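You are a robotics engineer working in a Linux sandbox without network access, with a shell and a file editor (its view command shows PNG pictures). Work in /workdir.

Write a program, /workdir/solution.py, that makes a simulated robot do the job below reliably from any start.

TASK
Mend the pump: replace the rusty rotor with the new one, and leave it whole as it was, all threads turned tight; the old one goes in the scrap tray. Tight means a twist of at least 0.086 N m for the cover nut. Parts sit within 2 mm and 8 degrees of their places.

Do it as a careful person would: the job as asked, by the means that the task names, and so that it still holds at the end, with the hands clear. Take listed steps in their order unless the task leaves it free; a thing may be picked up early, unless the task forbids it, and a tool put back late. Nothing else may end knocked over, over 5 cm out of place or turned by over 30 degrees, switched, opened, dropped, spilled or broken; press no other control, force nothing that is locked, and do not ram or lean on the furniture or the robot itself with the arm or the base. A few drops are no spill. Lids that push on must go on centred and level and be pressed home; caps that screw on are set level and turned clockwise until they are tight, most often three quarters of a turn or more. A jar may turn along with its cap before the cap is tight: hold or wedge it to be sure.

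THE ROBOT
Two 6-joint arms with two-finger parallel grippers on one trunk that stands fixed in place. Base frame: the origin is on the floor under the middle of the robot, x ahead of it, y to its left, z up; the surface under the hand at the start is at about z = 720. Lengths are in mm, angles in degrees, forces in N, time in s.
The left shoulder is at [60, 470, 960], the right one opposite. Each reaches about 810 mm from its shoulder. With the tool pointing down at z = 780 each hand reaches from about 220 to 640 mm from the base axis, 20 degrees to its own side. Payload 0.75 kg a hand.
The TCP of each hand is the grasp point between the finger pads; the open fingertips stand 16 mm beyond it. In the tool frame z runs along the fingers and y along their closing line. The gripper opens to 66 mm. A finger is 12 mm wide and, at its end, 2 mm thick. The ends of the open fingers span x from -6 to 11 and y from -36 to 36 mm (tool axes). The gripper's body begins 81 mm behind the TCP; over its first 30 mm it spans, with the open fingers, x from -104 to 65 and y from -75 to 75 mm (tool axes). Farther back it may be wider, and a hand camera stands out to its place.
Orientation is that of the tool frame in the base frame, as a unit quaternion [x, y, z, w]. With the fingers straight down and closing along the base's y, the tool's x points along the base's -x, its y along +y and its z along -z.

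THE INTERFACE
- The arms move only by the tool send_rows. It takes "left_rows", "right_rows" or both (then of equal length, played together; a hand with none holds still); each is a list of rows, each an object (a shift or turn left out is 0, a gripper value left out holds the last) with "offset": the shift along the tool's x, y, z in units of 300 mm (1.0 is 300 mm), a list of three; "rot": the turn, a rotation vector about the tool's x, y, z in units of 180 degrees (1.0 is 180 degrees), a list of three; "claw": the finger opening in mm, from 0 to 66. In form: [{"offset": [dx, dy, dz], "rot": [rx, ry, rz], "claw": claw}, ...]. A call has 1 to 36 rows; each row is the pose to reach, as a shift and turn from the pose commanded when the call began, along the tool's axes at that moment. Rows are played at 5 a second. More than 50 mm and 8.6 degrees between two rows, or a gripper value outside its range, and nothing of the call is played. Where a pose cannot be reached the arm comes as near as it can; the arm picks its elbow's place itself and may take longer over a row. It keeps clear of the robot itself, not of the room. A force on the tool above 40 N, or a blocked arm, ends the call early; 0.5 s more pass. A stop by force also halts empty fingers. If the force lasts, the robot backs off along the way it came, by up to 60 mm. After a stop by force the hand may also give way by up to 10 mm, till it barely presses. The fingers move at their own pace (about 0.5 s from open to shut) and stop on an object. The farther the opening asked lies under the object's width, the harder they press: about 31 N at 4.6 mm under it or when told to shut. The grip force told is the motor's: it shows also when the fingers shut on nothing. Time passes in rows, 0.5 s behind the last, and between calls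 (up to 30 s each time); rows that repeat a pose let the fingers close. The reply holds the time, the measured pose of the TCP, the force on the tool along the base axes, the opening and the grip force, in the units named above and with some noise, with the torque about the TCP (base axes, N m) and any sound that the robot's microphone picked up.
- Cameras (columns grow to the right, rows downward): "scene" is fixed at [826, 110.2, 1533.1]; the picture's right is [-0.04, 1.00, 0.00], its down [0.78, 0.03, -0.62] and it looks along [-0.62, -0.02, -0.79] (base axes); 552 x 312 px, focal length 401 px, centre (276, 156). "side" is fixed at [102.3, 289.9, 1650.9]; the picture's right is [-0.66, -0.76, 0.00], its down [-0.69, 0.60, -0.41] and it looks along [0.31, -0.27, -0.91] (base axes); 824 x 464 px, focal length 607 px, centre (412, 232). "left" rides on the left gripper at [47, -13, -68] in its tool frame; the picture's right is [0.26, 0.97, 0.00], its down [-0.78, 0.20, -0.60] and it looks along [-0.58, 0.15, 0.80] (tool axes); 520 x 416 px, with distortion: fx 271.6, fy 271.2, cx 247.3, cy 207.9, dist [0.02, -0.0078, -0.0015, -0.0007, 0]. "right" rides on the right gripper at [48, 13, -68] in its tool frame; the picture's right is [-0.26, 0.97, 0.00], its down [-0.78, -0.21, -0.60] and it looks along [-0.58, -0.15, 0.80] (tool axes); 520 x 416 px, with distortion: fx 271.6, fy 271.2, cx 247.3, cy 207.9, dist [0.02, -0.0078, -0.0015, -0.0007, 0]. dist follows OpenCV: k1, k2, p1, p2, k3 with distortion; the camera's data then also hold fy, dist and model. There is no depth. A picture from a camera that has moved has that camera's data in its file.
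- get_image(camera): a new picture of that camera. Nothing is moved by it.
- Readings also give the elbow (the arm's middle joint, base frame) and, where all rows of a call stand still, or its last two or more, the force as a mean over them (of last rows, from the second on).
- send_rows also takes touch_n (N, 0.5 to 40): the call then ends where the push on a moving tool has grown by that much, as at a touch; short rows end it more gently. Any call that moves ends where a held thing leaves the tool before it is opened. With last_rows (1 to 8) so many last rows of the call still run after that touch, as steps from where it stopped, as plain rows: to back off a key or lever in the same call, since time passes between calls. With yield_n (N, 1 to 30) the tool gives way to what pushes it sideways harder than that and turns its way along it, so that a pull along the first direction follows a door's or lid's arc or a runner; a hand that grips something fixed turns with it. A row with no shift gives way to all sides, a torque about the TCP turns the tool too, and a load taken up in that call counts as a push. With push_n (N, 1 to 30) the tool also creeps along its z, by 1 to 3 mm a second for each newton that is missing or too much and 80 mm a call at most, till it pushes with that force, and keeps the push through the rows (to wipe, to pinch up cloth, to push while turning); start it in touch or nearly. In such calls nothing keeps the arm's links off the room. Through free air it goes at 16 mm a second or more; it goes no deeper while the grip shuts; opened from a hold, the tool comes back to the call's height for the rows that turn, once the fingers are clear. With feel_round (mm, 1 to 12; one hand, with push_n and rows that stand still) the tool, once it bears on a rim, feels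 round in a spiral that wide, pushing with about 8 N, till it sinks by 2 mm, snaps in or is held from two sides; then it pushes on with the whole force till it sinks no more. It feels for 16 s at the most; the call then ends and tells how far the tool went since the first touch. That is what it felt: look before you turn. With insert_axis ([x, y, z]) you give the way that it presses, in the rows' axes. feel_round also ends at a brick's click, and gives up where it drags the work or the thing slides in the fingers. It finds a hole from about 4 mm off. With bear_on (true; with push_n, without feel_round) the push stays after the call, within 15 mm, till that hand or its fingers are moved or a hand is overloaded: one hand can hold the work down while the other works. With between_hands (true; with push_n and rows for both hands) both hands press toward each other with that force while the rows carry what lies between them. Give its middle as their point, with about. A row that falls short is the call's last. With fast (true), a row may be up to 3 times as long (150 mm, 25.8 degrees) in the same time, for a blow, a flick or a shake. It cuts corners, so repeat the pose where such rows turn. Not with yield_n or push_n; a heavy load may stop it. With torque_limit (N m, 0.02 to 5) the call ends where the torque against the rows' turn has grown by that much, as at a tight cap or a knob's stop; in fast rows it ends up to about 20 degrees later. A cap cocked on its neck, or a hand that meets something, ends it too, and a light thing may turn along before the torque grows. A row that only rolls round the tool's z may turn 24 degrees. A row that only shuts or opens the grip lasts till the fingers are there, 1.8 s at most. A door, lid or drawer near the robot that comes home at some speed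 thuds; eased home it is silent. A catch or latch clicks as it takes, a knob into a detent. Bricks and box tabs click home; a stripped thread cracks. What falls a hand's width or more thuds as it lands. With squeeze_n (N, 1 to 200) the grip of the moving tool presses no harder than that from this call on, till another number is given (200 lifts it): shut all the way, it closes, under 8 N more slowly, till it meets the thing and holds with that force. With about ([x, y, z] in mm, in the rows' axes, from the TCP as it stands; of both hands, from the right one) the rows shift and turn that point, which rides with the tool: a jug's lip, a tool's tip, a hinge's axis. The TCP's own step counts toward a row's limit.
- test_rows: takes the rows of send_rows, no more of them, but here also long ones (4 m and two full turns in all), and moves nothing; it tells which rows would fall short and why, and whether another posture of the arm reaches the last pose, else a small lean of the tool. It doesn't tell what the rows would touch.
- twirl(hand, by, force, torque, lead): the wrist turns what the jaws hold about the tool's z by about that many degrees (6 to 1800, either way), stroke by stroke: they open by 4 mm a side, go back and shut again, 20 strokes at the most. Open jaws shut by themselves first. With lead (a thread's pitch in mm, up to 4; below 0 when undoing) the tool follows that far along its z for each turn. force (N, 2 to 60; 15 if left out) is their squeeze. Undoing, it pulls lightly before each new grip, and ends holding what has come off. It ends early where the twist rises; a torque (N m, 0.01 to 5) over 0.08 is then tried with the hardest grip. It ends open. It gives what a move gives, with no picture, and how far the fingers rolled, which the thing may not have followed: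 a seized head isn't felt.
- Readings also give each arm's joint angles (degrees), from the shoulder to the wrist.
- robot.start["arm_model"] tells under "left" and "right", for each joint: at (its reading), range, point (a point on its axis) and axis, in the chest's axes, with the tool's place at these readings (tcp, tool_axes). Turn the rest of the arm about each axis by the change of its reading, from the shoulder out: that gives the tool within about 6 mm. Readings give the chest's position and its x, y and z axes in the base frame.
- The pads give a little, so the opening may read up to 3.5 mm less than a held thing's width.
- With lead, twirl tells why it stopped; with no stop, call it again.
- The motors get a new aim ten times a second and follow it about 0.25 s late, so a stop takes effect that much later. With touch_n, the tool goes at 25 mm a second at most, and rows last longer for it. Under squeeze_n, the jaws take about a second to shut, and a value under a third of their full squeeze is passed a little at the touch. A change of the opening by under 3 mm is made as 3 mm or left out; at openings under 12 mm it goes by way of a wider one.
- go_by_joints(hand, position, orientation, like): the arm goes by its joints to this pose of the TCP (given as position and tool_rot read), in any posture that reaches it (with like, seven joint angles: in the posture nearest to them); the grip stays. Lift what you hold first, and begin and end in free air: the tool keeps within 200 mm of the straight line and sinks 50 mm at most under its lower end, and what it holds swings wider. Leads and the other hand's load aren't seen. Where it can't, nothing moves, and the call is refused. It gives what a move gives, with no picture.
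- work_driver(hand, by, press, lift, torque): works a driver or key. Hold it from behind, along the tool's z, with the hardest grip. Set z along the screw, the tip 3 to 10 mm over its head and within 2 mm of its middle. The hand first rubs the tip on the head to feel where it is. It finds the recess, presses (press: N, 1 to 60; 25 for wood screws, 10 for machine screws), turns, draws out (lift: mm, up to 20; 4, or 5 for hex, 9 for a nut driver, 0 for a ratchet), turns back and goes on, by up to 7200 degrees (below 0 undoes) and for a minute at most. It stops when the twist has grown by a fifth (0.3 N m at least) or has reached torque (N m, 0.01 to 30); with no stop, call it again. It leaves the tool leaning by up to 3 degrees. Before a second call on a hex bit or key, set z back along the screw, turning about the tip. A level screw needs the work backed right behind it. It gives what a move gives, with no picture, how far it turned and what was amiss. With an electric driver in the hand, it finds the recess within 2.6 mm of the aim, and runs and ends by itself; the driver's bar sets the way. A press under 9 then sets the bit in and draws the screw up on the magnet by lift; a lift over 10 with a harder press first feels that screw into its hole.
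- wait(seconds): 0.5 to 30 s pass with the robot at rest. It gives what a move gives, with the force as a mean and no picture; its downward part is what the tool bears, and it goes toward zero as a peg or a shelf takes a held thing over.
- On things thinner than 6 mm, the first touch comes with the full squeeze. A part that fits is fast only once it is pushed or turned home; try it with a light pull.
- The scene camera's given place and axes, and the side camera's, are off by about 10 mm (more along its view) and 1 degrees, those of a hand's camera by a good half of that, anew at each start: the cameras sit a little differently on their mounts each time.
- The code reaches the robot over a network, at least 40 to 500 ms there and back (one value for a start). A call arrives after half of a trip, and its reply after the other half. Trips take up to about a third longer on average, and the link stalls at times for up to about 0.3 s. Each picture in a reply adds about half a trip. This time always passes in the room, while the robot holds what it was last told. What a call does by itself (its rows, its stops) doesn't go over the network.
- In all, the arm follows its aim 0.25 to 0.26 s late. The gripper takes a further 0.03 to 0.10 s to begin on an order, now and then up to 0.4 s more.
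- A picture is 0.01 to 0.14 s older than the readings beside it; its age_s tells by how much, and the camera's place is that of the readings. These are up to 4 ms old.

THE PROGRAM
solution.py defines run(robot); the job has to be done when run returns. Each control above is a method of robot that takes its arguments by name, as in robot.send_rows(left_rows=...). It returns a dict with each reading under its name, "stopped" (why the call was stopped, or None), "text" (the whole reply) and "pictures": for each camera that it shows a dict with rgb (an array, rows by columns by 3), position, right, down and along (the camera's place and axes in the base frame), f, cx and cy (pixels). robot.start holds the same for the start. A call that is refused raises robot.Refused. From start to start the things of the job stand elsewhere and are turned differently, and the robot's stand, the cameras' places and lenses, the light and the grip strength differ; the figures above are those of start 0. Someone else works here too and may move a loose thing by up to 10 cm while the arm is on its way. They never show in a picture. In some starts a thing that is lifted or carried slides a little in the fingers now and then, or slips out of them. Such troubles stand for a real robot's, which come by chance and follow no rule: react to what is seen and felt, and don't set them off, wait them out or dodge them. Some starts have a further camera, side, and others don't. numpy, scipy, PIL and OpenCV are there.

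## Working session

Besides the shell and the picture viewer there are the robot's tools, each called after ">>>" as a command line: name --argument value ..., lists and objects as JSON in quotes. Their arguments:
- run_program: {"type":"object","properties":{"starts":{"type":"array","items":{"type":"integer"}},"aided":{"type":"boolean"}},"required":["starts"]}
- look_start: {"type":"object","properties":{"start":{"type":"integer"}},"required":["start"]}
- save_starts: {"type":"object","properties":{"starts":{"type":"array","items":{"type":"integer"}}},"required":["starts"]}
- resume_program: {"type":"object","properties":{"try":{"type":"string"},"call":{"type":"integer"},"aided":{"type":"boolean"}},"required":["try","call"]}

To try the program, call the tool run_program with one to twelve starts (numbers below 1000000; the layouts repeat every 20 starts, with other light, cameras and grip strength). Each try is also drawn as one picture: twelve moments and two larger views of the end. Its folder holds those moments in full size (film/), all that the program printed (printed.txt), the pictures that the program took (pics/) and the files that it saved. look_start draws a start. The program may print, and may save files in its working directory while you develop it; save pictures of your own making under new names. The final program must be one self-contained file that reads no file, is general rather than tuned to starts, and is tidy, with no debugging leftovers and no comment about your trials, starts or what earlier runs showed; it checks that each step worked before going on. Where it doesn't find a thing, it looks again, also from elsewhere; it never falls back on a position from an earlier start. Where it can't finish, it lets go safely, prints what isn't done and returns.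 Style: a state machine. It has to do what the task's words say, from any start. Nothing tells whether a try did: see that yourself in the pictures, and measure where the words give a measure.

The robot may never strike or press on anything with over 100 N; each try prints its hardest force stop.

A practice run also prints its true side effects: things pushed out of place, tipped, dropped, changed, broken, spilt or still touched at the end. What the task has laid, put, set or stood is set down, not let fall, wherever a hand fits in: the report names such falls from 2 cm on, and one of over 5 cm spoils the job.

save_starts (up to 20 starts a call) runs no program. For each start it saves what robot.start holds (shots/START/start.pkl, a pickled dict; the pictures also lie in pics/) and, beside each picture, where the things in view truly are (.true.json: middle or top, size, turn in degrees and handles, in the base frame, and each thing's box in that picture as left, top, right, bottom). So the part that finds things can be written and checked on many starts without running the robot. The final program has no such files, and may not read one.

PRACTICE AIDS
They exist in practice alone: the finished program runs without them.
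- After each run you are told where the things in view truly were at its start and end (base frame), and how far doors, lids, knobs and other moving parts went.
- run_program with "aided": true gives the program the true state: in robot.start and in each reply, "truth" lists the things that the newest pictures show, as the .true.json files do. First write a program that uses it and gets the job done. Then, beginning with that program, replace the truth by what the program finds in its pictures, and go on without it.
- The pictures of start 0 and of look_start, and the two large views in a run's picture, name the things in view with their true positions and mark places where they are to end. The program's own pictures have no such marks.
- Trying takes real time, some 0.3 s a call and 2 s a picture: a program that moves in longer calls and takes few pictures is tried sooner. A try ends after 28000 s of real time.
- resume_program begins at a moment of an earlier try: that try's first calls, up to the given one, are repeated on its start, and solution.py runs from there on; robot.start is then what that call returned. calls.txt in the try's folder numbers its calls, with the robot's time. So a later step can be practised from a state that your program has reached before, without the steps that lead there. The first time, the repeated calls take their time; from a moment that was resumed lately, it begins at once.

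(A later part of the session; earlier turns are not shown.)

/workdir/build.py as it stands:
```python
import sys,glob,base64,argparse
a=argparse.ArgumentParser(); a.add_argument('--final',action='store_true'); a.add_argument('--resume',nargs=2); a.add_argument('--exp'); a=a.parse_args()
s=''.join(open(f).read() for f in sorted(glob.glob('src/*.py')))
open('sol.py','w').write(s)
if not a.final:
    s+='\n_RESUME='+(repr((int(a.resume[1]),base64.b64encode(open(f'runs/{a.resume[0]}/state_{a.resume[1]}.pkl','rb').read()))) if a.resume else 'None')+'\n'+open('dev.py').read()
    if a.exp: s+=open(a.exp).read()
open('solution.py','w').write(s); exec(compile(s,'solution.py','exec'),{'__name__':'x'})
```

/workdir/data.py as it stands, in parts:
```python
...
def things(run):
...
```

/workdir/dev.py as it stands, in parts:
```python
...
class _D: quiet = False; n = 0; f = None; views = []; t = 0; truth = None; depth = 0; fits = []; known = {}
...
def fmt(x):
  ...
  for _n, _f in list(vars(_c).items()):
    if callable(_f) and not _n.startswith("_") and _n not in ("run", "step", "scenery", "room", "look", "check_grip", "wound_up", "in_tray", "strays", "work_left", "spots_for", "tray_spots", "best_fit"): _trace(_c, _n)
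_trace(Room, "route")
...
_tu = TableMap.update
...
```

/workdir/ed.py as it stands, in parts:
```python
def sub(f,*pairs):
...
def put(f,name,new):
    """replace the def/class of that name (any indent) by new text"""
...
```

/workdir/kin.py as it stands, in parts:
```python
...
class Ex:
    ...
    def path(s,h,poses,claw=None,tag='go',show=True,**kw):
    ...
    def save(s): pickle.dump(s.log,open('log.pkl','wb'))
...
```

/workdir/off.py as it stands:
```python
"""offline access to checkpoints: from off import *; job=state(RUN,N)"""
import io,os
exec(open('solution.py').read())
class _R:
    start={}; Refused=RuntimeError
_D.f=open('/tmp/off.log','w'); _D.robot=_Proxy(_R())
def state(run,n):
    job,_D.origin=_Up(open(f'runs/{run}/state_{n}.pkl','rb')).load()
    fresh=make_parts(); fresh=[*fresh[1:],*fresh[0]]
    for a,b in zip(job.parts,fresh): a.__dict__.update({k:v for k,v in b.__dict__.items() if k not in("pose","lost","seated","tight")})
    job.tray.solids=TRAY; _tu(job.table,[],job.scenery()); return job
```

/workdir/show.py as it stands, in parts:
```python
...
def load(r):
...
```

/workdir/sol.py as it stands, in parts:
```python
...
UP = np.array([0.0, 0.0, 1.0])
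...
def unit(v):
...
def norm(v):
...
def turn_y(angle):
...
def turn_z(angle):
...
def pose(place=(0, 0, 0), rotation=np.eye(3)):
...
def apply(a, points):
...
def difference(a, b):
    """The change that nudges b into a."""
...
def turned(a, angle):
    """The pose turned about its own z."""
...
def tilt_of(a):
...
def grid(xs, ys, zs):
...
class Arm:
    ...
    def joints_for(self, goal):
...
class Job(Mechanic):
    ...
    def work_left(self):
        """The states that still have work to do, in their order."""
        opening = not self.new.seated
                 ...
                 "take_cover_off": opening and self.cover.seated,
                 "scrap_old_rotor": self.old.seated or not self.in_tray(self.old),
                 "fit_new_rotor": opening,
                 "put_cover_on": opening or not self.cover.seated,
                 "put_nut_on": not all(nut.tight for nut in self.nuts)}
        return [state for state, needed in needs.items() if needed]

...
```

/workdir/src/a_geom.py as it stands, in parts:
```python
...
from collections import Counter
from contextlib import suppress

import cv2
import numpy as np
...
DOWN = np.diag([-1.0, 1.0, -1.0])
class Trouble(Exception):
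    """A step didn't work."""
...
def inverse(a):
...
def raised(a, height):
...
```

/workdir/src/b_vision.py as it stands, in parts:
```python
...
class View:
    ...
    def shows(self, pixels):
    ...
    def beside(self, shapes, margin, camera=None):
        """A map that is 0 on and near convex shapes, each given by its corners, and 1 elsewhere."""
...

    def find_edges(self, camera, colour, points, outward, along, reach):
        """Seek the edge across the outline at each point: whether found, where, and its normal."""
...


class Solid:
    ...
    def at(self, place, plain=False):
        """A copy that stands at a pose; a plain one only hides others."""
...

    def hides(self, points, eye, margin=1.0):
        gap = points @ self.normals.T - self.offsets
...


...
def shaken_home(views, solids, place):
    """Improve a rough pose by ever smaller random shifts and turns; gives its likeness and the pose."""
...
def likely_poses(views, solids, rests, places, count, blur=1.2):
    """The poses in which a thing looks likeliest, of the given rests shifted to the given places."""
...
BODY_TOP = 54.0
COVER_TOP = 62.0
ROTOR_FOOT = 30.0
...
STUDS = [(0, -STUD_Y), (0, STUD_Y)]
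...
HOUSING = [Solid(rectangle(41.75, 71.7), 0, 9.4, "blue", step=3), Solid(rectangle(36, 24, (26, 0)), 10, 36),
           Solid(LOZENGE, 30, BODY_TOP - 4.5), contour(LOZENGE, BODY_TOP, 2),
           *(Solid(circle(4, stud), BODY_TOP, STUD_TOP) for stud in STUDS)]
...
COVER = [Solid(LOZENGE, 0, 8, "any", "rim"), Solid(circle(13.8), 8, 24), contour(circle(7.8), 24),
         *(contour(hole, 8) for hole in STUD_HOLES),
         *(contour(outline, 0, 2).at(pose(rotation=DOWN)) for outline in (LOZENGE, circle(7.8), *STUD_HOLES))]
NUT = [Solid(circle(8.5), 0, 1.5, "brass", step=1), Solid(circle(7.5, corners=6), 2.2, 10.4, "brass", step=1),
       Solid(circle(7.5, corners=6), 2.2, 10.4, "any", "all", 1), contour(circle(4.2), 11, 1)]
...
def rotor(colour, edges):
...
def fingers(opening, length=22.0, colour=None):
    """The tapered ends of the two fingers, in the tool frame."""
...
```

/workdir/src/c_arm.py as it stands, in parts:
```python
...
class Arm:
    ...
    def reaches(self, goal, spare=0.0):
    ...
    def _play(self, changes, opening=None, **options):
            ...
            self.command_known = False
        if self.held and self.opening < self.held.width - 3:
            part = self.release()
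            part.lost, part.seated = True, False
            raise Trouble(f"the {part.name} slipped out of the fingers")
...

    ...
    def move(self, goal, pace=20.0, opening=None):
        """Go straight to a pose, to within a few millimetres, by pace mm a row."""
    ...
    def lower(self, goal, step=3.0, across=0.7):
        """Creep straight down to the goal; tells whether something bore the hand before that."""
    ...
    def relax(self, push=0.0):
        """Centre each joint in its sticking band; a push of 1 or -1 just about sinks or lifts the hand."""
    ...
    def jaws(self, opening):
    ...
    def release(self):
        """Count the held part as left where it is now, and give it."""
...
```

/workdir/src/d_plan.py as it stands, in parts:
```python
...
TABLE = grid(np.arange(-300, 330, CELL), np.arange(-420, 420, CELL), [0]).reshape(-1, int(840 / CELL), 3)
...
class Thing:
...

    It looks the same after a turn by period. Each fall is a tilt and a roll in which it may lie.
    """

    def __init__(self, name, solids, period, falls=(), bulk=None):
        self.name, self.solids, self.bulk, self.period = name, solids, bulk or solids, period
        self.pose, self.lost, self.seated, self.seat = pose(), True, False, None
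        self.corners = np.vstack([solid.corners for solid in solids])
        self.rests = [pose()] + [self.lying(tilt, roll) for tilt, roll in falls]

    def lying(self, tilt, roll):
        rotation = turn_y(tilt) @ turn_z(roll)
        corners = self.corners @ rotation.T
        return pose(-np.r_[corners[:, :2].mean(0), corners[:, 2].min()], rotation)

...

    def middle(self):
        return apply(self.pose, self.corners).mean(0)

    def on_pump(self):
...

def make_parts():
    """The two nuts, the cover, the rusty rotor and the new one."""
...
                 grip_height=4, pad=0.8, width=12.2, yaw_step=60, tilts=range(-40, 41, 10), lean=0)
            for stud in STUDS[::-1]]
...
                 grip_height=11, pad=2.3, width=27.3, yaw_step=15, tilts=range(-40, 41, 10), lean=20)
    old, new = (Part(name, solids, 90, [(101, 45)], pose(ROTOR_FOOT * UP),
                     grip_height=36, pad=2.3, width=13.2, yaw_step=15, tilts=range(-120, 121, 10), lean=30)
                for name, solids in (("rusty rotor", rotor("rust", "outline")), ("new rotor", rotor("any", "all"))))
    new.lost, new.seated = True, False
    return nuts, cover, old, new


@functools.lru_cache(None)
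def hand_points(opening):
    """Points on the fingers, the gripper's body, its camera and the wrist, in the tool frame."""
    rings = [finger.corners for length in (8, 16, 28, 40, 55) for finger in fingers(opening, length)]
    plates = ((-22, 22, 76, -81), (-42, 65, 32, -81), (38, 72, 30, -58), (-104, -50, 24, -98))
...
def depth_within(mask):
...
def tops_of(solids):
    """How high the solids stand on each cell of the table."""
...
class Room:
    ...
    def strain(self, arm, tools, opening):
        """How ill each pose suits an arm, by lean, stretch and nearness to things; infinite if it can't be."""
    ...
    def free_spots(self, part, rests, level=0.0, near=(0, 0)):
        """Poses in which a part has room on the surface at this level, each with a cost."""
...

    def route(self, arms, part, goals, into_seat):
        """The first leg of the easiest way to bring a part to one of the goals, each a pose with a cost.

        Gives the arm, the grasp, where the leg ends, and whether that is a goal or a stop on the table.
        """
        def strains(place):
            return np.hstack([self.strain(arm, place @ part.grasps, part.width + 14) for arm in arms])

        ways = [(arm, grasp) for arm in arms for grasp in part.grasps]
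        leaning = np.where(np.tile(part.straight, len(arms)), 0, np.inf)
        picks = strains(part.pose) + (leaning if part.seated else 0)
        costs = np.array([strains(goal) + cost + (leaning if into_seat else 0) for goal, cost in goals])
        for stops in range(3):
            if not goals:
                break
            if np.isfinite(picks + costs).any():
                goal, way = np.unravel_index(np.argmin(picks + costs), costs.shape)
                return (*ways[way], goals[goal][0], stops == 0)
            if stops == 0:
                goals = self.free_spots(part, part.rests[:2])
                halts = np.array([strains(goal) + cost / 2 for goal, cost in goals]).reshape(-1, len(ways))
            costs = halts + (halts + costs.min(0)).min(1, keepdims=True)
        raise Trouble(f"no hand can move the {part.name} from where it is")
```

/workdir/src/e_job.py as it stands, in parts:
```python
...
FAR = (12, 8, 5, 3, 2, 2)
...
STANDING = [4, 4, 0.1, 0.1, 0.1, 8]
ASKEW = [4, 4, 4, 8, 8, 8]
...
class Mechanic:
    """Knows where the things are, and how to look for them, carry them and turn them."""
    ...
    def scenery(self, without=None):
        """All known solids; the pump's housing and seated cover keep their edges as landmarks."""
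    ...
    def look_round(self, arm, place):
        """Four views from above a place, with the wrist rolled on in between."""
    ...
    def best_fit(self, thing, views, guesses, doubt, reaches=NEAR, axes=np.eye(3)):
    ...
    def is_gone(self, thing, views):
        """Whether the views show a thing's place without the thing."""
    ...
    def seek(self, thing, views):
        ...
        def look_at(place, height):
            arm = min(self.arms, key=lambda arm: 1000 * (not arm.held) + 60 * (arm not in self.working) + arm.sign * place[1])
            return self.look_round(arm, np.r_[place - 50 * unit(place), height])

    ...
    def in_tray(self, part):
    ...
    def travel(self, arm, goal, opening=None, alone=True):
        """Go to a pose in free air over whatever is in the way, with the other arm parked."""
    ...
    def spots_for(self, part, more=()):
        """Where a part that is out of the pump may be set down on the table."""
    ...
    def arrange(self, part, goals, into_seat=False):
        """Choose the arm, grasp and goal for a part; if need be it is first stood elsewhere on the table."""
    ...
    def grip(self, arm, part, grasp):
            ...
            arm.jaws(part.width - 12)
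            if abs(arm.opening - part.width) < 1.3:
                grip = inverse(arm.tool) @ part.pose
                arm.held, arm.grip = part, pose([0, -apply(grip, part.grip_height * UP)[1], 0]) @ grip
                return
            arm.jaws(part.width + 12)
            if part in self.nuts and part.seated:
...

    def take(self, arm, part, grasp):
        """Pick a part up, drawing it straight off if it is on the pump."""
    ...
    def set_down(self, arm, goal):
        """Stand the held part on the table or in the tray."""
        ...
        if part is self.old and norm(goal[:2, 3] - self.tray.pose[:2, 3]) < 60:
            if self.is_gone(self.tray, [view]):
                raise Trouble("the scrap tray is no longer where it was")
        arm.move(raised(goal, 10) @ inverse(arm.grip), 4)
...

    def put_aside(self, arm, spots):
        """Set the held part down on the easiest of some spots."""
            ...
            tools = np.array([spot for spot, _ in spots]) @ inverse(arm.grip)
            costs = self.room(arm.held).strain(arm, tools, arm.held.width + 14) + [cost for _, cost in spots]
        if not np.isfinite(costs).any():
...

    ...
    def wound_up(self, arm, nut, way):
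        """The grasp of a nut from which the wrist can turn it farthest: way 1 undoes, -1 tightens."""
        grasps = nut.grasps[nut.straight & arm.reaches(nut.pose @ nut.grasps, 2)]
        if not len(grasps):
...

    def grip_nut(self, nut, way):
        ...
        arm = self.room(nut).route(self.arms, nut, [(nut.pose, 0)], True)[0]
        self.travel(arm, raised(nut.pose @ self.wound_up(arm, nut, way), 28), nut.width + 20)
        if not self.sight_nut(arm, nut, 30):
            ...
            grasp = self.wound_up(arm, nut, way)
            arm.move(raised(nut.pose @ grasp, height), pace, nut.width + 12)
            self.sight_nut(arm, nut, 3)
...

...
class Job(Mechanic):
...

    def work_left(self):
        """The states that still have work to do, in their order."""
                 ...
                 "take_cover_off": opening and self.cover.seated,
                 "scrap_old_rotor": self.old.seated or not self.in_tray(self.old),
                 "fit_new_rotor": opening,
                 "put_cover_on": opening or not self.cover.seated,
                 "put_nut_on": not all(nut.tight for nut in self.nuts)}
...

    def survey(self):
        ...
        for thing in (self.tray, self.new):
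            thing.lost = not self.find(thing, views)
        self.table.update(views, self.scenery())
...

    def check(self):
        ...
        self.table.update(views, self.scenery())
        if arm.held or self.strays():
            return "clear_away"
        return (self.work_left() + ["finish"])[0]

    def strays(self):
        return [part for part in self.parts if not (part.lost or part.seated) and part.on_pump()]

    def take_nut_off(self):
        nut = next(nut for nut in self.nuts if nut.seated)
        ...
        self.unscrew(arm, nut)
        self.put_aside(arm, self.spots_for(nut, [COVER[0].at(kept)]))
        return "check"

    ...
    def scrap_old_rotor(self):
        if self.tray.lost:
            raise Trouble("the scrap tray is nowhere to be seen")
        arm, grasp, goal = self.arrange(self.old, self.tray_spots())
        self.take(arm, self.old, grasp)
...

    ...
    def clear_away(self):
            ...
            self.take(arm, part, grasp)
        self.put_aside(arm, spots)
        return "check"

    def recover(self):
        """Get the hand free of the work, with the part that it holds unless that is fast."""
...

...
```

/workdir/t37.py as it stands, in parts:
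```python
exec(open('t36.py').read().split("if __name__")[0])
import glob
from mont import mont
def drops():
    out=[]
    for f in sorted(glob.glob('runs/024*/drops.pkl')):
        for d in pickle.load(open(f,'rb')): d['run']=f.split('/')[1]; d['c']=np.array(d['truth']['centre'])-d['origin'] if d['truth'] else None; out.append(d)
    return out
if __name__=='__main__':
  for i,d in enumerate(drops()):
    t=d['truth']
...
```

View /workdir/v/m.png

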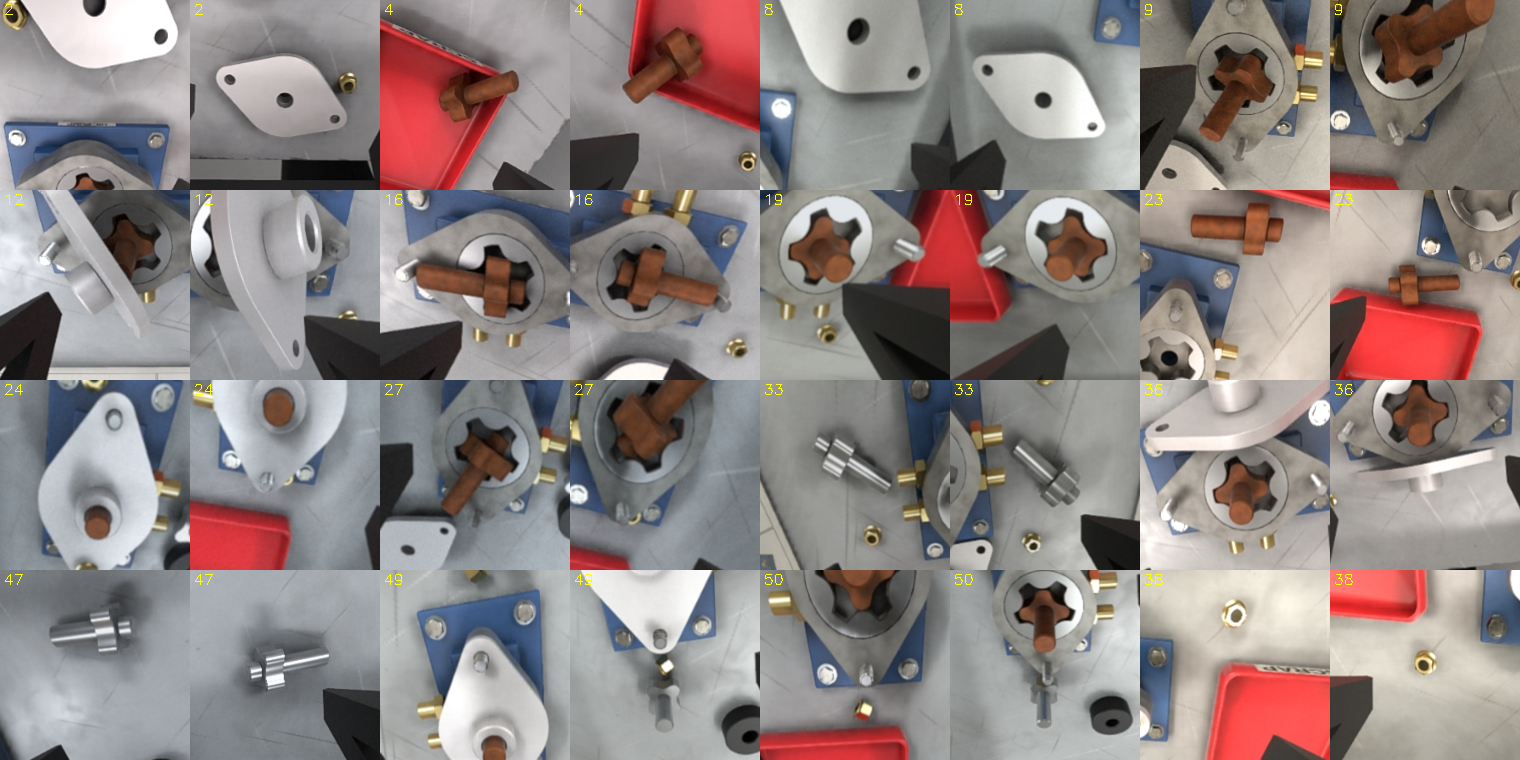

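```bash
cd /workdir && python - <<'E'
from ed import *
f='src/e_job.py'
put(f,'find','''
    def guesses(self, thing, views, within):
        """Yield ever wider choices of poses for a thing: where it was, standing, fallen over, propped up anyhow."""
        tops = tops_of(self.scenery(thing))
        away = np.linalg.norm(TABLE[..., :2] - thing.middle()[:2], axis=2)
        near = (depth_within(~self.table.bare) < 25 + thing.radius) & (away < within + thing.radius / 4)
        places = np.r_[TABLE[near], (TABLE + tops[..., None] * UP)[near & (tops > 0)]]
        yield [thing.pose]
        for rests in map(thing.turned_rests, (thing.rests[:1], thing.rests[1:])):
            over_seat = [] if thing.seat is None else [thing.seat[:3, 3] + grid([0], [0], range(24))]
            yield sum((likely_poses(views, thing.solids, rests, marks, count)
                       for marks, count in zip([places, *over_seat], (8, 3))), [])
        if thing.handled:
            props = cv2.dilate(np.maximum(tops, 22 * ~self.table.bare), np.ones((int(thing.radius / 1.5),) * 2))
            near &= (away < 130) & (TABLE[..., :2] % 6 == 0).all(2)
            places = np.vstack([TABLE[near & (props + thing.radius * (props > 0) > z - 8)] + z * UP
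                                for z in range(6, 100, 6)])
            rough = likely_poses(views, thing.solids, thing.all_turns(), places, 60, 2.5)
            shaken = sorted((shaken_home(views, thing.solids, guess) for guess in rough), key=lambda pair: -pair[0])
            yield [guess for _, guess in shaken[:8]]

    def find(self, thing, views, within=np.inf):
        """Search views for a thing, up to some distance from where it was; tells whether it shows."""
        others = [part for part in self.parts if part not in (thing, self.cover) and not part.lost]
        views = [view.without([apply(part.pose, part.corners) for part in others]) for view in views]
        best, best_score = None, 0.5
        for guesses in self.guesses(thing, views, within):
            for guess in guesses:
                fit = self.best_fit(thing, views, [guess], STANDING, FAR[1:])
                askew = self.best_fit(thing, views, [fit.pose], ASKEW, FAR[1:])
                change, score = difference(askew.pose, fit.pose), max(fit.score, askew.score - 0.05)
                if score > best_score and apply(askew.pose, thing.corners)[:, 2].min() > -4:
                    propped = askew.score > fit.score + 0.1 and (change[2] > 3 or norm(change[3:5]) > 5)
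                    best, best_score = (askew if propped else fit).pose, score
            if best_score > 0.65:
                break
        if best is not None:
            thing.pose = turned(best, 180 * (thing is self.cover and best[:3, 0] @ thing.pose[:3, 0] < 0))
        return best is not None
''')
sub('src/b_vision.py',('''    def find_edges(''','''    def without(self, shapes):
        """A copy in which convex shapes, each given by its corners, count as hidden."""
        view = copy.copy(self)
        view.maps = {name: image for name, image in self.maps.items() if isinstance(name, str)}
        view.maps["free"] = self.maps["free"] * self.beside(shapes, 2)
        return view

    def find_edges('''))
f='src/d_plan.py'
sub(f,('''        self.pose, self.lost, self.seated, self.seat = pose(), True, False, None
        self.corners = np.vstack([solid.corners for solid in solids])
''','''        self.pose, self.seat = pose(), None
        self.lost, self.seated, self.handled = True, False, False
        self.corners = np.vstack([solid.corners for solid in solids])
        self.centre = (self.corners.min(0) + self.corners.max(0)) / 2
        self.radius = np.linalg.norm(self.corners - self.centre, axis=1).max()
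'''),
('''        corners = self.corners @ rotation.T
        return pose(-np.r_[corners[:, :2].mean(0), corners[:, 2].min()], rotation)''','''        return pose(-np.r_[rotation[:2] @ self.centre, (self.corners @ rotation[2]).min()], rotation)'''),
('''    def middle(self):
        return apply(self.pose, self.corners).mean(0)''','''    def all_turns(self):
        """The thing turned coarsely in all ways about its middle."""
        return [pose(rotation=turn_z(way) @ turn_y(tilt) @ turn_z(roll)) @ pose(-self.centre)
                for tilt in range(0, 181, 30) for way in np.arange(0, 359, 30 / max(np.sin(np.radians(tilt)), 0.01))
                for roll in range(0, self.period, 30)]

    def middle(self):
        return apply(self.pose, self.centre)'''))
E
python build.py; cat > t39.py <<'E'
exec(open('t37.py').read().split("if __name__=='__main__':\n  for i,d")[0])
import os
D=drops(); sel=[int(a) for a in sys.argv[1:]] or range(len(D))
_g=Mechanic.guesses
def g(s,*a):
    for k,x in enumerate(_g(s,*a)): _D.stage=k; yield x
Mechanic.guesses=g
for i in sel:
    d=D[i]; job=state(d['run'],d['close'][-1]); th=job.things[d['k']]; th.pose=d['last']; th.handled=True; th.lost=True
    out=f"{i} {th.name} true {d['c']} {d['truth']['tilt']}"
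    for ns,w in ((d['first'],np.inf),(d['close'],25)):
        V=views(d['run'],ns[0],ns[-1]); t=time.time(); ok=job.find(th,V,w if not th.lost else np.inf); th.lost=not ok
        out+=f" | {'ok' if ok else 'NO'} st{_D.stage} {time.time()-t:.0f}s"
        if ok: out+=f" err {norm(th.middle()-d['c']):.0f} tilt {tilt_of(th.pose):.0f} sc {job.best_fit(th,V,[th.pose],STANDING).score:.2f}"
    print(' '.join(out.split()),flush=True)
E
sed -i 's/job.tray.solids=TRAY;/job.tray.__dict__.update({k:v for k,v in Thing("scrap tray",TRAY,180,bulk=TRAY_BULK).__dict__.items() if k not in("pose","lost")});/' off.py
export OMP_NUM_THREADS=1 OPENBLAS_NUM_THREADS=1; (timeout 560 python t39.py 2 4 9 12 24 38 40 > /tmp/a.txt 2>&1 &  timeout 560 python t39.py 8 16 27 36 47 49 21 > /tmp/b.txt 2>&1; wait); cat /tmp/a.txt /tmp/b.txt; python mont.py runs/024_start64/film/*11* runs/024_start78/film/*11* -c 2; ls runs/024_start64/film
```

```text
2 cover true [-126. 5. 12.] 180 | ok st2 16s err 0 tilt 180 sc 0.90 | ok st0 0s err 1 tilt 180 sc 0.93
4 rusty rotor true [-14. 209. 27.] 57 | ok st3 34s err 0 tilt 58 sc 0.75 | ok st3 11s err 1 tilt 58 sc 0.62
9 rusty rotor true [-2. -2. 69.] 32 | ok st3 40s err 0 tilt 31 sc 0.71 | ok st0 0s err 0 tilt 31 sc 0.72
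12 cover true [ 7. -15. 92.] 61 | ok st2 13s err 319 tilt 172 sc 0.69 | ok st3 8s err 320 tilt 123 sc 0.66
24 nut true [-14. 64. 15.] 0 | ok st3 22s err 1 tilt 0 sc 0.61 | ok st1 2s err 10 tilt 0 sc 0.73
38 nut true [-62. 115. 5.] 0 | ok st1 3s err 1 tilt 0 sc 0.70 | ok st3 11s err 1 tilt 0 sc 0.57
40 cover true [-59. -93. 20.] 13 | ok st1 7s err 1 tilt 13 sc 0.95 | ok st0 0s err 1 tilt 13 sc 0.95
8 cover true [ -77. -118. 12.] 180 | ok st2 16s err 1 tilt 180 sc 0.86 | ok st0 0s err 0 tilt 180 sc 0.88
16 rusty rotor true [ 2. -12. 60.] 82 | ok st3 42s err 1 tilt 83 sc 0.72 | ok st0 0s err 1 tilt 83 sc 0.73
27 rusty rotor true [ -6. -12. 61.] 71 | ok st3 40s err 0 tilt 71 sc 0.70 | ok st0 0s err 0 tilt 71 sc 0.72
36 cover true [-52. 5. 38.] 70 | ok st3 66s err 118 tilt 64 sc 0.60 | ok st3 16s err 134 tilt 62 sc 0.61
47 new rotor true [ -71. -206. 13.] 101 | NO st3 47s | ok st2 17s err 254 tilt 101 sc 0.66
49 nut true [ -2. -90. 7.] 101 | ok st3 23s err 117 tilt 91 sc 0.58 | ok st3 14s err 99 tilt 117 sc 0.69
21 nut true [ 6. -146. 7.] 101 | ok st3 22s err 2 tilt 95 sc 0.59 | ok st3 15s err 1 tilt 102 sc 0.54
00_0s.png
01_24s.png
02_53s.png
03_76s.png
04_132s.png
05_164s.png
06_205s.png
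07_257s.png
08_323s.png
09_379s.png
10_471s.png
11_559s.png
```

```bash
cd /workdir; python - <<'E'
s=open('/workdir/t39.py').read()
s=s.replace('''if ok: out+=f" err {norm(th.middle()-d['c']):.0f} tilt {tilt_of(th.pose):.0f} sc {job.best_fit(th,V,[th.pose],STANDING).score:.2f}"''','''if ok: f=job.best_fit(th,V,[th.pose],STANDING); e=norm(th.middle()-d['c']); out+=f" err {e:.0f} {th.middle().round() if e>4 else ''} tilt {tilt_of(th.pose):.0f} {f.hits}/{f.visible}"''')
open('/workdir/t39.py','w').write(s)
E
cat > par.sh <<'E'
#!/bin/bash
# par.sh script args... : split args over two processes
export OMP_NUM_THREADS=1 OPENBLAS_NUM_THREADS=1; s=$1; shift; a=(); b=(); k=0
for x in "$@"; do if ((k++%2)); then b+=($x); else a+=($x); fi; done
python $s ${a[@]} > /tmp/a.txt 2>&1 & python $s ${b[@]} > /tmp/b.txt 2>&1; wait; cat /tmp/a.txt /tmp/b.txt
E
chmod +x par.sh; ./par.sh t39.py 12 36 47 49 24 38; python mont.py runs/024_start64/film/11* runs/024_start78/film/11* -c 2
```

```text
12 cover true [ 7. -15. 92.] 61 | ok st2 14s err 319 [-109. -301. 12.] tilt 172 120/175 | ok st3 8s err 320 [-138. -298. 55.] tilt 123 92/140
47 new rotor true [ -71. -206. 13.] 101 | NO st3 41s | ok st2 16s err 254 [ 175. -271. 13.] tilt 101 112/170
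24 nut true [-14. 64. 15.] 0 | ok st3 22s err 1 tilt 0 118/195 | ok st1 2s err 10 [-13. 67. 6.] tilt 0 93/128
36 cover true [-52. 5. 38.] 70 | ok st3 66s err 118 [25. 94. 39.] tilt 64 277/463 | ok st3 17s err 134 [47. 95. 38.] tilt 62 217/354
49 nut true [ -2. -90. 7.] 101 | ok st3 22s err 117 [47. 13. 33.] tilt 91 200/343 | ok st3 10s err 99 [48. -8. 29.] tilt 117 53/77
38 nut true [-62. 115. 5.] 0 | ok st1 3s err 1 tilt 0 153/219 | ok st3 11s err 1 tilt 0 422/734
```

View /workdir/v/m.png

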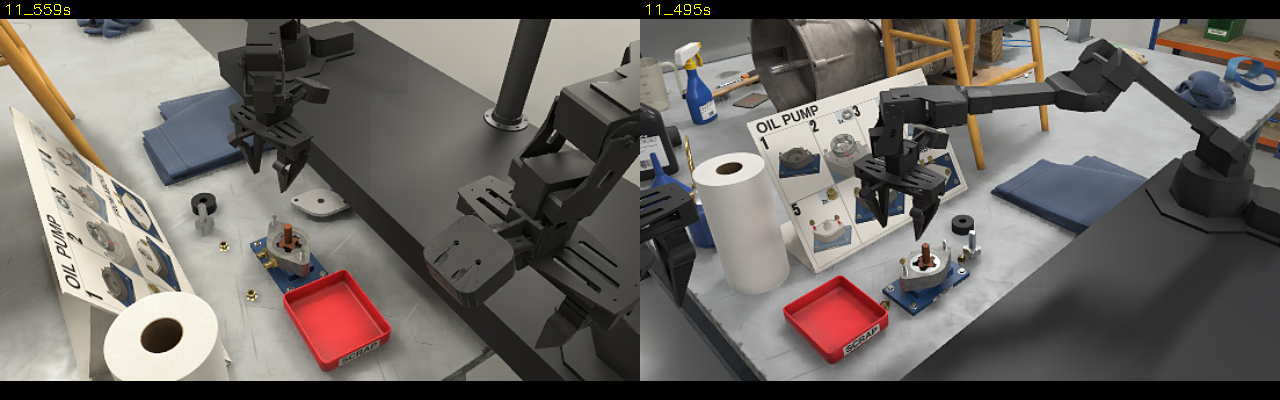

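```bash
cd /workdir && python - <<'E'
from ed import *
f='src/e_job.py'
put(f,'find','''
    def find(self, thing, views, within=np.inf):
        """Search views for a thing, up to some distance from where it was; tells whether it shows."""
        def merit(fit):
            sunk = apply(fit.pose, thing.corners)[:, 2].min() < -4
            if sunk or any(solid.contains(apply(fit.pose, thing.centre)) for solid in HOUSING):
                return 0
            return fit.hits / max(fit.visible, 220)

        others = [part for part in self.parts if part not in (thing, self.cover) and not part.lost]
        views = [view.without([apply(part.pose, part.corners) for part in others]) for view in views]
        best, best_merit = None, thing.least_score
        for guesses in self.guesses(thing, views, within):
            for guess in guesses:
                fit = self.best_fit(thing, views, [guess], STANDING, FAR[1:])
                askew = self.best_fit(thing, views, [fit.pose], ASKEW, FAR[1:])
                change = difference(askew.pose, fit.pose)
                if max(merit(fit), merit(askew) - 0.05) > best_merit:
                    propped = merit(askew) > merit(fit) + 0.1 and (change[2] > 3 or norm(change[3:5]) > 5)
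                    best, best_merit = (askew if propped else fit).pose, max(merit(fit), merit(askew) - 0.05)
            if best_merit > thing.least_score + 0.1:
                break
        if best is not None:
            thing.pose = turned(best, 180 * (thing is self.cover and best[:3, 0] @ thing.pose[:3, 0] < 0))
        return best is not None
''')
sub(f,('< 25 + thing.radius) & (away < within + thing.radius / 4)','< 25 + thing.radius / 2) & (away < within)'),
('''            return self.look_round(arm, np.r_[place - 50 * unit(place), height])''','''            return self.look_round(arm, np.r_[place - np.clip(norm(place) - 110, 0, 50) * unit(place), height])'''),
('(8, 3))), [])','(12, 3))), [])'))
sub('src/b_vision.py',('''    def hides(''','''    def contains(self, point):
        return bool(np.all(self.normals @ point < self.offsets))

    def hides('''))
sub('src/d_plan.py',('''    It looks the same after a turn by period. Each fall is a tilt and a roll in which it may lie.
    """
''','''    It looks the same after a turn by period. Each fall is a tilt and a roll in which it may lie.
    It counts as found where at least least_score of its outline shows.
    """
    least_score = 0.5
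'''),('''    new.lost, new.seated = True, False
''','''    new.lost, new.seated, cover.least_score = True, False, 0.65
'''))
E
python build.py; ./par.sh t39.py 12 36 47 49 24 38 25 43
```

```text
12 cover true [ 7. -15. 92.] 61 | NO st3 74s | NO st3 76s
47 new rotor true [ -71. -206. 13.] 101 | ok st3 61s err 2 tilt 101 128/186 | ok st3 20s err 1 tilt 101 415/727
24 nut true [-14. 64. 15.] 0 | ok st1 5s err 1 tilt 0 118/195 | ok st0 0s err 1 tilt 0 195/324
25 nut true [174. 56. 5.] 180 | ok st2 15s err 1 tilt 180 249/347 | ok st0 0s err 1 tilt 180 210/221
36 cover true [-52. 5. 38.] 70 | NO st3 70s | NO st3 76s
49 nut true [ -2. -90. 7.] 101 | ok st3 33s err 1 tilt 102 251/468 | ok st3 14s err 1 tilt 102 333/604
38 nut true [-62. 115. 5.] 0 | ok st1 5s err 1 tilt 0 153/219 | ok st3 16s err 1 tilt 0 422/734
43 nut true [109. -61. 8.] 93 | ok st2 16s err 1 tilt 93 269/396 | ok st0 0s err 1 tilt 93 403/638
```

```bash
cd /workdir; cat > t40.py <<'E'
exec(open('t37.py').read().split("if __name__=='__main__':\n  for i,d")[0])
D=drops()
for i in map(int,sys.argv[1:]):
    d=D[i]; job=state(d['run'],d['close'][-1]); th=job.things[d['k']]; th.pose=d['last']
    V=views(d['run'],d['first'][0],d['first'][-1])
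    r=sorted((shaken_home(V,th.solids,g) for g in likely_poses(V,th.solids,th.all_turns(),d['c'][None].astype(float),20,2.5)),key=lambda p:-p[0])
    f=job.best_fit(th,V,[g for _,g in r[:5]],ASKEW,FAR[1:]); print(i,'true',fmt(f.pose),apply(f.pose,th.centre),d['c'],f.hits,f.visible,[round(a,2) for a,_ in r[:8]])
    tops=tops_of(job.scenery(th)); away=np.linalg.norm(TABLE[..., :2] - th.middle()[:2], axis=2)
    props = cv2.dilate(np.maximum(tops, 22 * ~job.table.bare), np.ones((int(th.radius / 1.5),) * 2))
    near=(away<130)&(TABLE[..., :2] % 6 == 0).all(2)
    places = np.vstack([TABLE[near & (props + th.radius * (props > 0) > z - 8)] + z * UP for z in range(6, 100, 6)])
    t=time.time(); G=likely_poses(V,th.solids,th.all_turns(),places,100000,2.5); print(len(G),time.time()-t)
    print('ranks',[k for k,g in enumerate(G) if norm(apply(g,th.centre)-d['c'])<15 and abs(g[:3,2]@f.pose[:3,2])>.9 and abs(g[:3,1]@f.pose[:3,1])>.9])
    t=time.time(); r=[shaken_home(V,th.solids,g) for g in G[:200]]; print(time.time()-t,'good',[(k,round(a,2)) for k,(a,g) in enumerate(r) if norm(apply(g,th.centre)-d['c'])<6],'top',np.sort([a for a,_ in r])[::-1][:40:4])
E
./par.sh t40.py 12 36 | sed 's/np.float64//g'
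```

```text
12 true <2.5 -4.9 86.7 yaw 82 lean 22.1 -52.3> [  6.99 -14.43  92.5 ] [  7. -15.  92.] 596 755 [(0.41), (0.38), (0.37), (0.35), (0.32), (0.24), (0.22), (0.19)]
7488 72.01050329208374
ranks [727]
10.442067861557007 good [] top [0.55 0.51 0.5  0.49 0.48 0.47 0.46 0.45 0.44 0.43]
36 true <-40.7 6.2 34.5 yaw -147 lean -70.2 -1.7> [-51.98   5.81  38.52] [-52.   5.  38.] 449 613 [(0.41), (0.4), (0.39), (0.38), (0.37), (0.37), (0.34), (0.33)]
7200 66.56519556045532
ranks [75, 132, 205]
12.901419639587402 good [(75, (0.34))] top [0.42 0.42 0.4  0.4  0.39 0.38 0.37 0.37 0.36 0.36]
```

```bash
cd /workdir
python - <<'E'
from ed import *
f='src/d_plan.py'
put(f,'Part','''
class Hold:
    """A way to hold a part, with the grasps that turn and tilt the tool about a point on it.

    The point comes to lie at pad, given as the tool's x and z. The fingers come down opened by spare
    more than the width that they read on the part. Tilted, they keep higher up as rise tells, to
    clear the face below. Only grasps tilted by no more than lean serve in and out of the part's seat.
    """

    def __init__(self, point, pad, width, yaws, tilts, *, spare=14, rise=5, lean=0):
        self.point, self.width, self.opening = np.array(point, float), width, width + spare
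        angles = grid(tilts, yaws, [0])[:, :2]
        self.straight = np.abs(angles[:, 0]) <= lean
        self.grasps = np.array([
            pose(self.point + rise * (np.abs(turn_y(tilt)[2]).sum() - 1) * UP, turn_z(yaw) @ turn_y(tilt) @ DOWN)
            @ pose([-pad[0], 0, -pad[1]]) for tilt, yaw in angles])


class Part(Thing):
    """A part of the pump with its seat there, its holds from the best on, and one to turn it over by."""

    def __init__(self, name, solids, period, falls, seat, holds, rim_hold=None):
        super().__init__(name, solids, period, falls)
        self.pose, self.seat = seat, seat
        self.lost, self.seated, self.tight, self.dropped = False, True, False, False
        self.holds, self.hold, self.rim_hold = holds, holds[0], rim_hold

    def overturned(self):
        return self.rim_hold is not None and tilt_of(self.pose) > 80

    def overhang(self, tool):
        """How far the part stands above the fingertips."""
        tips = np.vstack([finger.corners for finger in fingers(self.hold.width)])
        return apply(self.pose, self.corners)[:, 2].max() - apply(tool, tips)[:, 2].min()
''')
put(f,'make_parts','''
def make_parts():
    """The two nuts, the cover, the rusty rotor and the new one."""
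    round_about, slight, steep = range(0, 360, 15), range(-40, 41, 10), range(-120, 121, 10)
    by_flats = [Hold((0, 0, 9), (0.8, 10.6), 12.2, range(0, 360, 60), slight, spare=spare) for spare in (14, 6)]
    by_flange = Hold((0, 0, 0.8), (2.6, 12.1), 16.2, range(0, 360, 30), range(60, 301, 10), spare=9, rise=0)
    by_boss = [Hold((0, 0, 16), (2.3, 10.6), 27.3, round_about, slight, lean=20)]
    by_bore_and_edge = Hold((21, 0, 0), (-0.2, 11.8), 31.3, (90, 270), [220], spare=8, rise=0)
    by_shaft = [Hold((0, 0, height), (2.3, 10.6), 13.2, round_about, steep, spare=spare, lean=30)
                for height, spare in ((41, 14), (41, 6), (33, 6), (53, 6))]
    nuts = [Part("nut", NUT, 60, [(102, 30), (93, 0), (180, 0)], pose([*stud, COVER_TOP]), by_flats, by_flange)
            for stud in STUDS[::-1]]
    cover = Part("cover", COVER, 180, [(180, 0)], pose(BODY_TOP * UP), by_boss, by_bore_and_edge)
    old = Part("rusty rotor", rotor("rust", "outline"), 90, [(101, 45)], pose(ROTOR_FOOT * UP), by_shaft)
    new = Part("new rotor", rotor("any", "all"), 90, [(101, 45)], pose(ROTOR_FOOT * UP), by_shaft)
    new.lost, new.seated, cover.least_score = True, False, 0.65
    return nuts, cover, old, new
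''')
sub(f,('self.lost, self.seated, self.handled = True, False, False','self.lost, self.seated = True, False'))
put(f,'route','''
    def route(self, arms, part, goals, into_seat):
        """The first leg of the easiest way to bring a part to one of the goals, each a pose with a cost.

        Chooses the part's hold. Gives the arm, the grasp, where the leg ends, and whether that is
        a goal or a stop on the table.
        """
        for hold in [part.rim_hold] if part.overturned() else part.holds:
            part.hold = hold
            leg = self._first_leg(arms, part, goals, into_seat)
            if leg:
                return leg
        raise Trouble(f"no hand can move the {part.name} from where it is")

    def _first_leg(self, arms, part, goals, into_seat):
        def strains(place):
            return np.hstack([self.strain(arm, place @ part.hold.grasps, part.hold.opening) for arm in arms])

        ways = [(arm, grasp) for arm in arms for grasp in part.hold.grasps]
        leaning = np.where(np.tile(part.hold.straight, len(arms)), 0, np.inf)
        picks = strains(part.pose) + (leaning if part.seated else 0)
        costs = np.array([strains(goal) + cost + (leaning if into_seat else 0) for goal, cost in goals])
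        for stops in range(3):
            if not goals or np.isinf(picks).all():
                break
            if np.isfinite(picks + costs).any():
                goal, way = np.unravel_index(np.argmin(picks + costs), costs.shape)
                return (*ways[way], goals[goal][0], stops == 0)
            if stops == 0:
                goals = self.free_spots(part, part.rests[:2])
                halts = np.array([strains(goal) + cost / 2 for goal, cost in goals]).reshape(-1, len(ways))
            costs = halts + (halts + costs.min(0)).min(1, keepdims=True)
        return None
''')
f='src/e_job.py'
s=open(f).read()
for a,b in (('part.width + 14','part.hold.opening'),('arm.held.width + 14','arm.held.hold.opening'),('arm.jaws(part.width + 12)','arm.jaws(part.hold.opening)'),('abs(arm.opening - part.width) < 1.3','abs(arm.opening / part.hold.width - 1) < 0.105'),('part.width','part.hold.width'),('part.grip_height * UP','part.hold.point'),('nut.width + 20','nut.hold.opening + 6'),('nut.width + 12','nut.hold.width + 12'),('nut.grasps[nut.straight & arm.reaches(nut.pose @ nut.grasps, 2)]','nut.hold.grasps[nut.hold.straight & arm.reaches(nut.pose @ nut.hold.grasps, 2)]')):
    assert a in s,a; s=s.replace(a,b)
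open(f,'w').write(s)
sub('src/c_arm.py',('self.held.width - 3','self.held.hold.width - 3.5'),('part.lost, part.seated = True, False','part.lost, part.dropped, part.seated = True, True, False'))
put(f,'guesses','''
    def guesses(self, thing, views, within):
        """Yield ever wider choices of poses for a thing: as it was, standing, fallen over, propped up anyhow."""
        yield [thing.pose]
        tops = tops_of(self.scenery(thing))
        away = np.linalg.norm(TABLE[..., :2] - thing.middle()[:2], axis=2)
        near = (depth_within(~self.table.bare) < 25 + thing.radius / 2) & (away < within)
        places = np.r_[TABLE[near], (TABLE + tops[..., None] * UP)[near & (tops > 0)]]
        over_seat = grid([], [], []) if thing.seat is None else thing.seat[:3, 3] + grid([0], [0], range(24))
        for rests in map(thing.turned_rests, (thing.rests[:1], thing.rests[1:])):
            yield (likely_poses(views, thing.solids, rests, places, 12)
                   + likely_poses(views, thing.solids, rests, over_seat, 3))
        props = cv2.dilate(np.maximum(tops, 22 * ~self.table.bare), np.ones((int(thing.radius / 1.5),) * 2))
        near &= (away < 130) & (TABLE[..., :2] % 6 == 0).all(2)
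        places = np.vstack([TABLE[near & (props + thing.radius * (props > 0) > z - 8)] + z * UP
                            for z in range(6, 100, 6)])
        rough = likely_poses(views, thing.solids, thing.all_turns(), places, 60, 2.5)
        shaken = sorted((shaken_home(views, thing.solids, guess) for guess in rough), key=lambda pair: -pair[0])
        yield [guess for _, guess in shaken[:8]]
''')
sub(f,('def find(self, thing, views, within=np.inf):','def find(self, thing, views, within=np.inf, rounds=4):'),
('in self.guesses(thing, views, within):','in islice(self.guesses(thing, views, within), rounds):'),
('thing.lost = not self.find(thing, views)','thing.lost = not self.find(thing, views, rounds=2)'),
('''            if self.is_gone(self.tray, [view]):
''','''            self.tray.lost = self.is_gone(self.tray, [view])
            if self.tray.lost:
'''),
('self.old.seated or not self.in_tray(self.old),','self.old.seated or self.old.dropped or not self.in_tray(self.old),'),
('''        if self.tray.lost:
            raise Trouble("the scrap tray is nowhere to be seen")
''','''        """Set the rusty rotor down in the tray; one that has fallen in is picked up once more if it can be."""
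        self.old.dropped = False
'''),
('''        if arm.held or self.strays():
            return "clear_away"
''','''        missing = [thing for thing in self.things if thing.lost and (thing not in self.nuts or self.closed())]
        if missing:
            self.trouble = f"the {missing[0].name} is nowhere to be seen"
        if arm.held or self.strays():
            return "clear_away"
        if missing:
            return "finish"
        if any(part.overturned() for part in self.loose_parts()):
            return "turn_over"
'''),
('''    def strays(self):
        return [part for part in self.parts if not (part.lost or part.seated) and part.on_pump()]

''',''),
('''    def work_left(self):''','''    def loose_parts(self):
        return [part for part in self.parts if not (part.lost or part.seated)]

    def strays(self):
        return [part for part in self.loose_parts() if part.on_pump() and not part.overturned()]

    def closed(self):
        """Whether the cover is back on; till then it may lie over a lost nut."""
        return self.new.seated and self.cover.seated

    def work_left(self):'''),
('opening or not self.cover.seated,','not self.closed(),'),
('''    def recover(self):''','''    def turn_over(self):
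        """Tip an overturned nut or cover past its balance, low over the table, and draw the hand away."""
        part = next(part for part in self.loose_parts() if part.overturned())
        leans = product((70, 75), (90, 270)) if part is self.cover else product((20, 35, 50, 100), (0, 30))
        rests = [raised(part.lying(tilt, roll), 2 if part is self.cover else 6) for tilt, roll in leans]
        spots = [(spot, cost + tilt_of(spot) / 6) for spot, cost in self.room(part).free_spots(part, rests)]
        arm, grasp, _ = self.arrange(part, spots)
        self.take(arm, part, grasp)
        back = pose([0, 0, -1.5 * part.radius])
        tool = self.easiest(arm, spots, back) @ inverse(arm.grip)
        self.travel(arm, raised(tool, 25))
        arm.lower(raised(tool, -10), across=3)
        arm.relax()
        arm.release().lost = True
        arm.jaws(part.hold.opening)
        arm.move(raised(arm.tool @ back, 8), 3)
        arm.move(raised(arm.tool, 40), 5)
        return "check"

    def recover(self):'''),
('''        self.put_aside(arm, self.spots_for(nut, [COVER[0].at(kept)]))''','''        self.set_down(arm, self.easiest(arm, self.spots_for(nut, [COVER[0].at(kept)])))'''),
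('''        self.put_aside(arm, spots)''','''        self.set_down(arm, self.easiest(arm, spots))'''))
put(f,'put_aside','''
    def easiest(self, arm, spots, then=pose()):
        """The spot that suits the held part best, with room for the hand to move on by then."""
        room, tools = self.room(arm.held), np.reshape([spot for spot, _ in spots], (-1, 4, 4)) @ inverse(arm.grip)
        costs = [cost for _, cost in spots]
        for change in (pose(), then) if spots else ():
            costs = costs + room.strain(arm, tools @ change, arm.held.hold.opening) / 2
        if not np.isfinite(costs).any():
            raise Trouble(f"there is no room for the {arm.held.name}")
        return spots[np.argmin(costs)][0]
''')
sub('src/a_geom.py',('from contextlib import suppress\n','from contextlib import suppress\nfrom itertools import islice, product\n'))
sub('dev.py',('"tray_spots", "best_fit")','"tray_spots", "best_fit", "guesses", "loose_parts", "closed")'))
E
sed -i 's/part.width/part.hold.width/g' inject.py; python build.py; grep -n "\.width" src/*.py | cut -c1-120
```

```text
src/c_arm.py:127:        if self.held and self.opening < self.held.hold.width - 3.5:
src/d_plan.py:62:        self.point, self.width, self.opening = np.array(point, float), width, width + spare
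src/d_plan.py:84:        tips = np.vstack([finger.corners for finger in fingers(self.hold.width)])
src/e_job.py:233:            arm.jaws(part.hold.width - 12)
src/e_job.py:234:            if abs(arm.opening / part.hold.width - 1) < 0.105:
src/e_job.py:350:            arm.move(raised(nut.pose @ grasp, height), pace, nut.hold.width + 12)
src/e_job.py:359:        arm.jaws(nut.hold.width + 12)
```

```bash
cd /workdir && cat > t41.py <<'E'
exec(open('t37.py').read().split("if __name__=='__main__':\n  for i,d")[0])
D=drops()
class Done(Exception): pass
def arrange(s,part,goals,into_seat=False):
    arm,grasp,goal,direct=s.room(part).route(s.arms,part,goals,into_seat)
    raise Done(f"{arm.name} open {part.hold.opening} pt {part.hold.point} pick {fmt(part.pose@grasp)} -> {fmt(goal@grasp)} tilt {tilt_of(goal):.0f} {direct} q {arm.joints_for(goal@grasp).round()}")
Mechanic.arrange=arrange
for i in map(int,sys.argv[1:]):
    d=D[i]; job=state(d['run'],d['close'][-1]); th=job.things[d['k']]; f=f'/tmp/pose{i}.npy'
    if os.path.exists(f): th.pose=np.load(f)
    else:
        th.pose=pose(d['c']-th.centre); assert job.find(th,views(d['run'],d['first'][0],d['close'][-1]),25); np.save(f,th.pose)
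    th.lost=th.seated=False; _tu(job.table,views(d['run'],d['first'][0],d['close'][-1]),job.scenery()); t=time.time()
    st='turn_over' if th.overturned() else 'clear_away' if th.on_pump() else {'nut':'put_nut_on','cover':'put_cover_on','rusty rotor':'scrap_old_rotor','new rotor':'fit_new_rotor'}[th.name]
    if st=='put_nut_on': job.nuts=[th]
    job.loose_parts=lambda:[th]
    try: getattr(job,st)()
    except (Done,Trouble) as e: print(' '.join(f'{i} {th.name} {st} {time.time()-t:.0f}s {e}'.split()),flush=True)
E
./par.sh t41.py 2 8 15 26 45 21 25 43 48 49 24 4 9 16 27 23 33 47 | sed -E 's/\.[0-9]?( |\]|>)/\1/g'
```

```text
2 cover turn_over 1s no hand can move the cover from where it is
15 cover put_cover_on 0s left open 41 pt [ 0 0 16] pick <-114 -37 42 yaw -63 lean 0 0 v> -> <-0 -2 80 yaw -90 lean -0 -0 v> tilt 0 True q [ 50 59 43 2 80 -39]
45 cover turn_over 1s no hand can move the cover from where it is
25 nut turn_over 3s no hand can move the nut from where it is
48 nut turn_over 3s no hand can move the nut from where it is
24 nut put_nut_on 0s left open 26 pt [0 0 9] pick <-15 67 29 yaw 111 lean -3 9 v> -> <-55 -125 20 yaw -60 lean 5 -8 v> tilt 0 False q [62 63 48 1 79 3]
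9 rusty rotor clear_away 2s left open 27 pt [ 0 0 41] pick <-9 -11 88 yaw -111 lean -14 -15 v> -> <42 173 56 yaw -45 lean -7 7 v> tilt 0 True q [ 41 25 116 5 28 -4]
27 rusty rotor clear_away 2s left open 27 pt [ 0 0 41] pick <-9 -19 75 yaw -116 lean 12 13 v> -> <56 171 24 yaw 0 lean 10 -15 v> tilt 101 True q [29 43 91 -8 64 34]
33 new rotor fit_new_rotor 2s right open 19 pt [ 0 0 33] pick <80 -21 22 yaw 137 lean 6 -6 v> -> <-16 -213 22 yaw 0 lean -9 0 v> tilt 101 False q [ 53 28 121 -15 25 60]
8 cover put_cover_on 0s right open 41 pt [ 0 0 16] pick <-77 -117 43 yaw 171 lean 10 -0 v> -> <-0 0 81 yaw 105 lean 2 -9 v> tilt 0 True q [ 59 46 70 9 56 -47]
26 cover turn_over 1s left open 39 pt [21 0 0] pick <-44 -142 33 yaw 45 lean 27 27 v> -> <-110 33 63 yaw -135 lean 39 39 v> tilt 75 True q [ 30 43 111 66 74 -154]
Traceback (most recent call last):
  File "/workdir/t41.py", line 12, in <module>
    th.pose=pose(d['c']-th.centre); assert job.find(th,views(d['run'],d['first'][0],d['close'][-1]),25); np.save(f,th.pose)
                                           ~~~~~~~~^^^^^^^^^^^^^^^^^^^^^^^^^^^^^^^^^^^^^^^^^^^^^^^^^^^^
AssertionError
```

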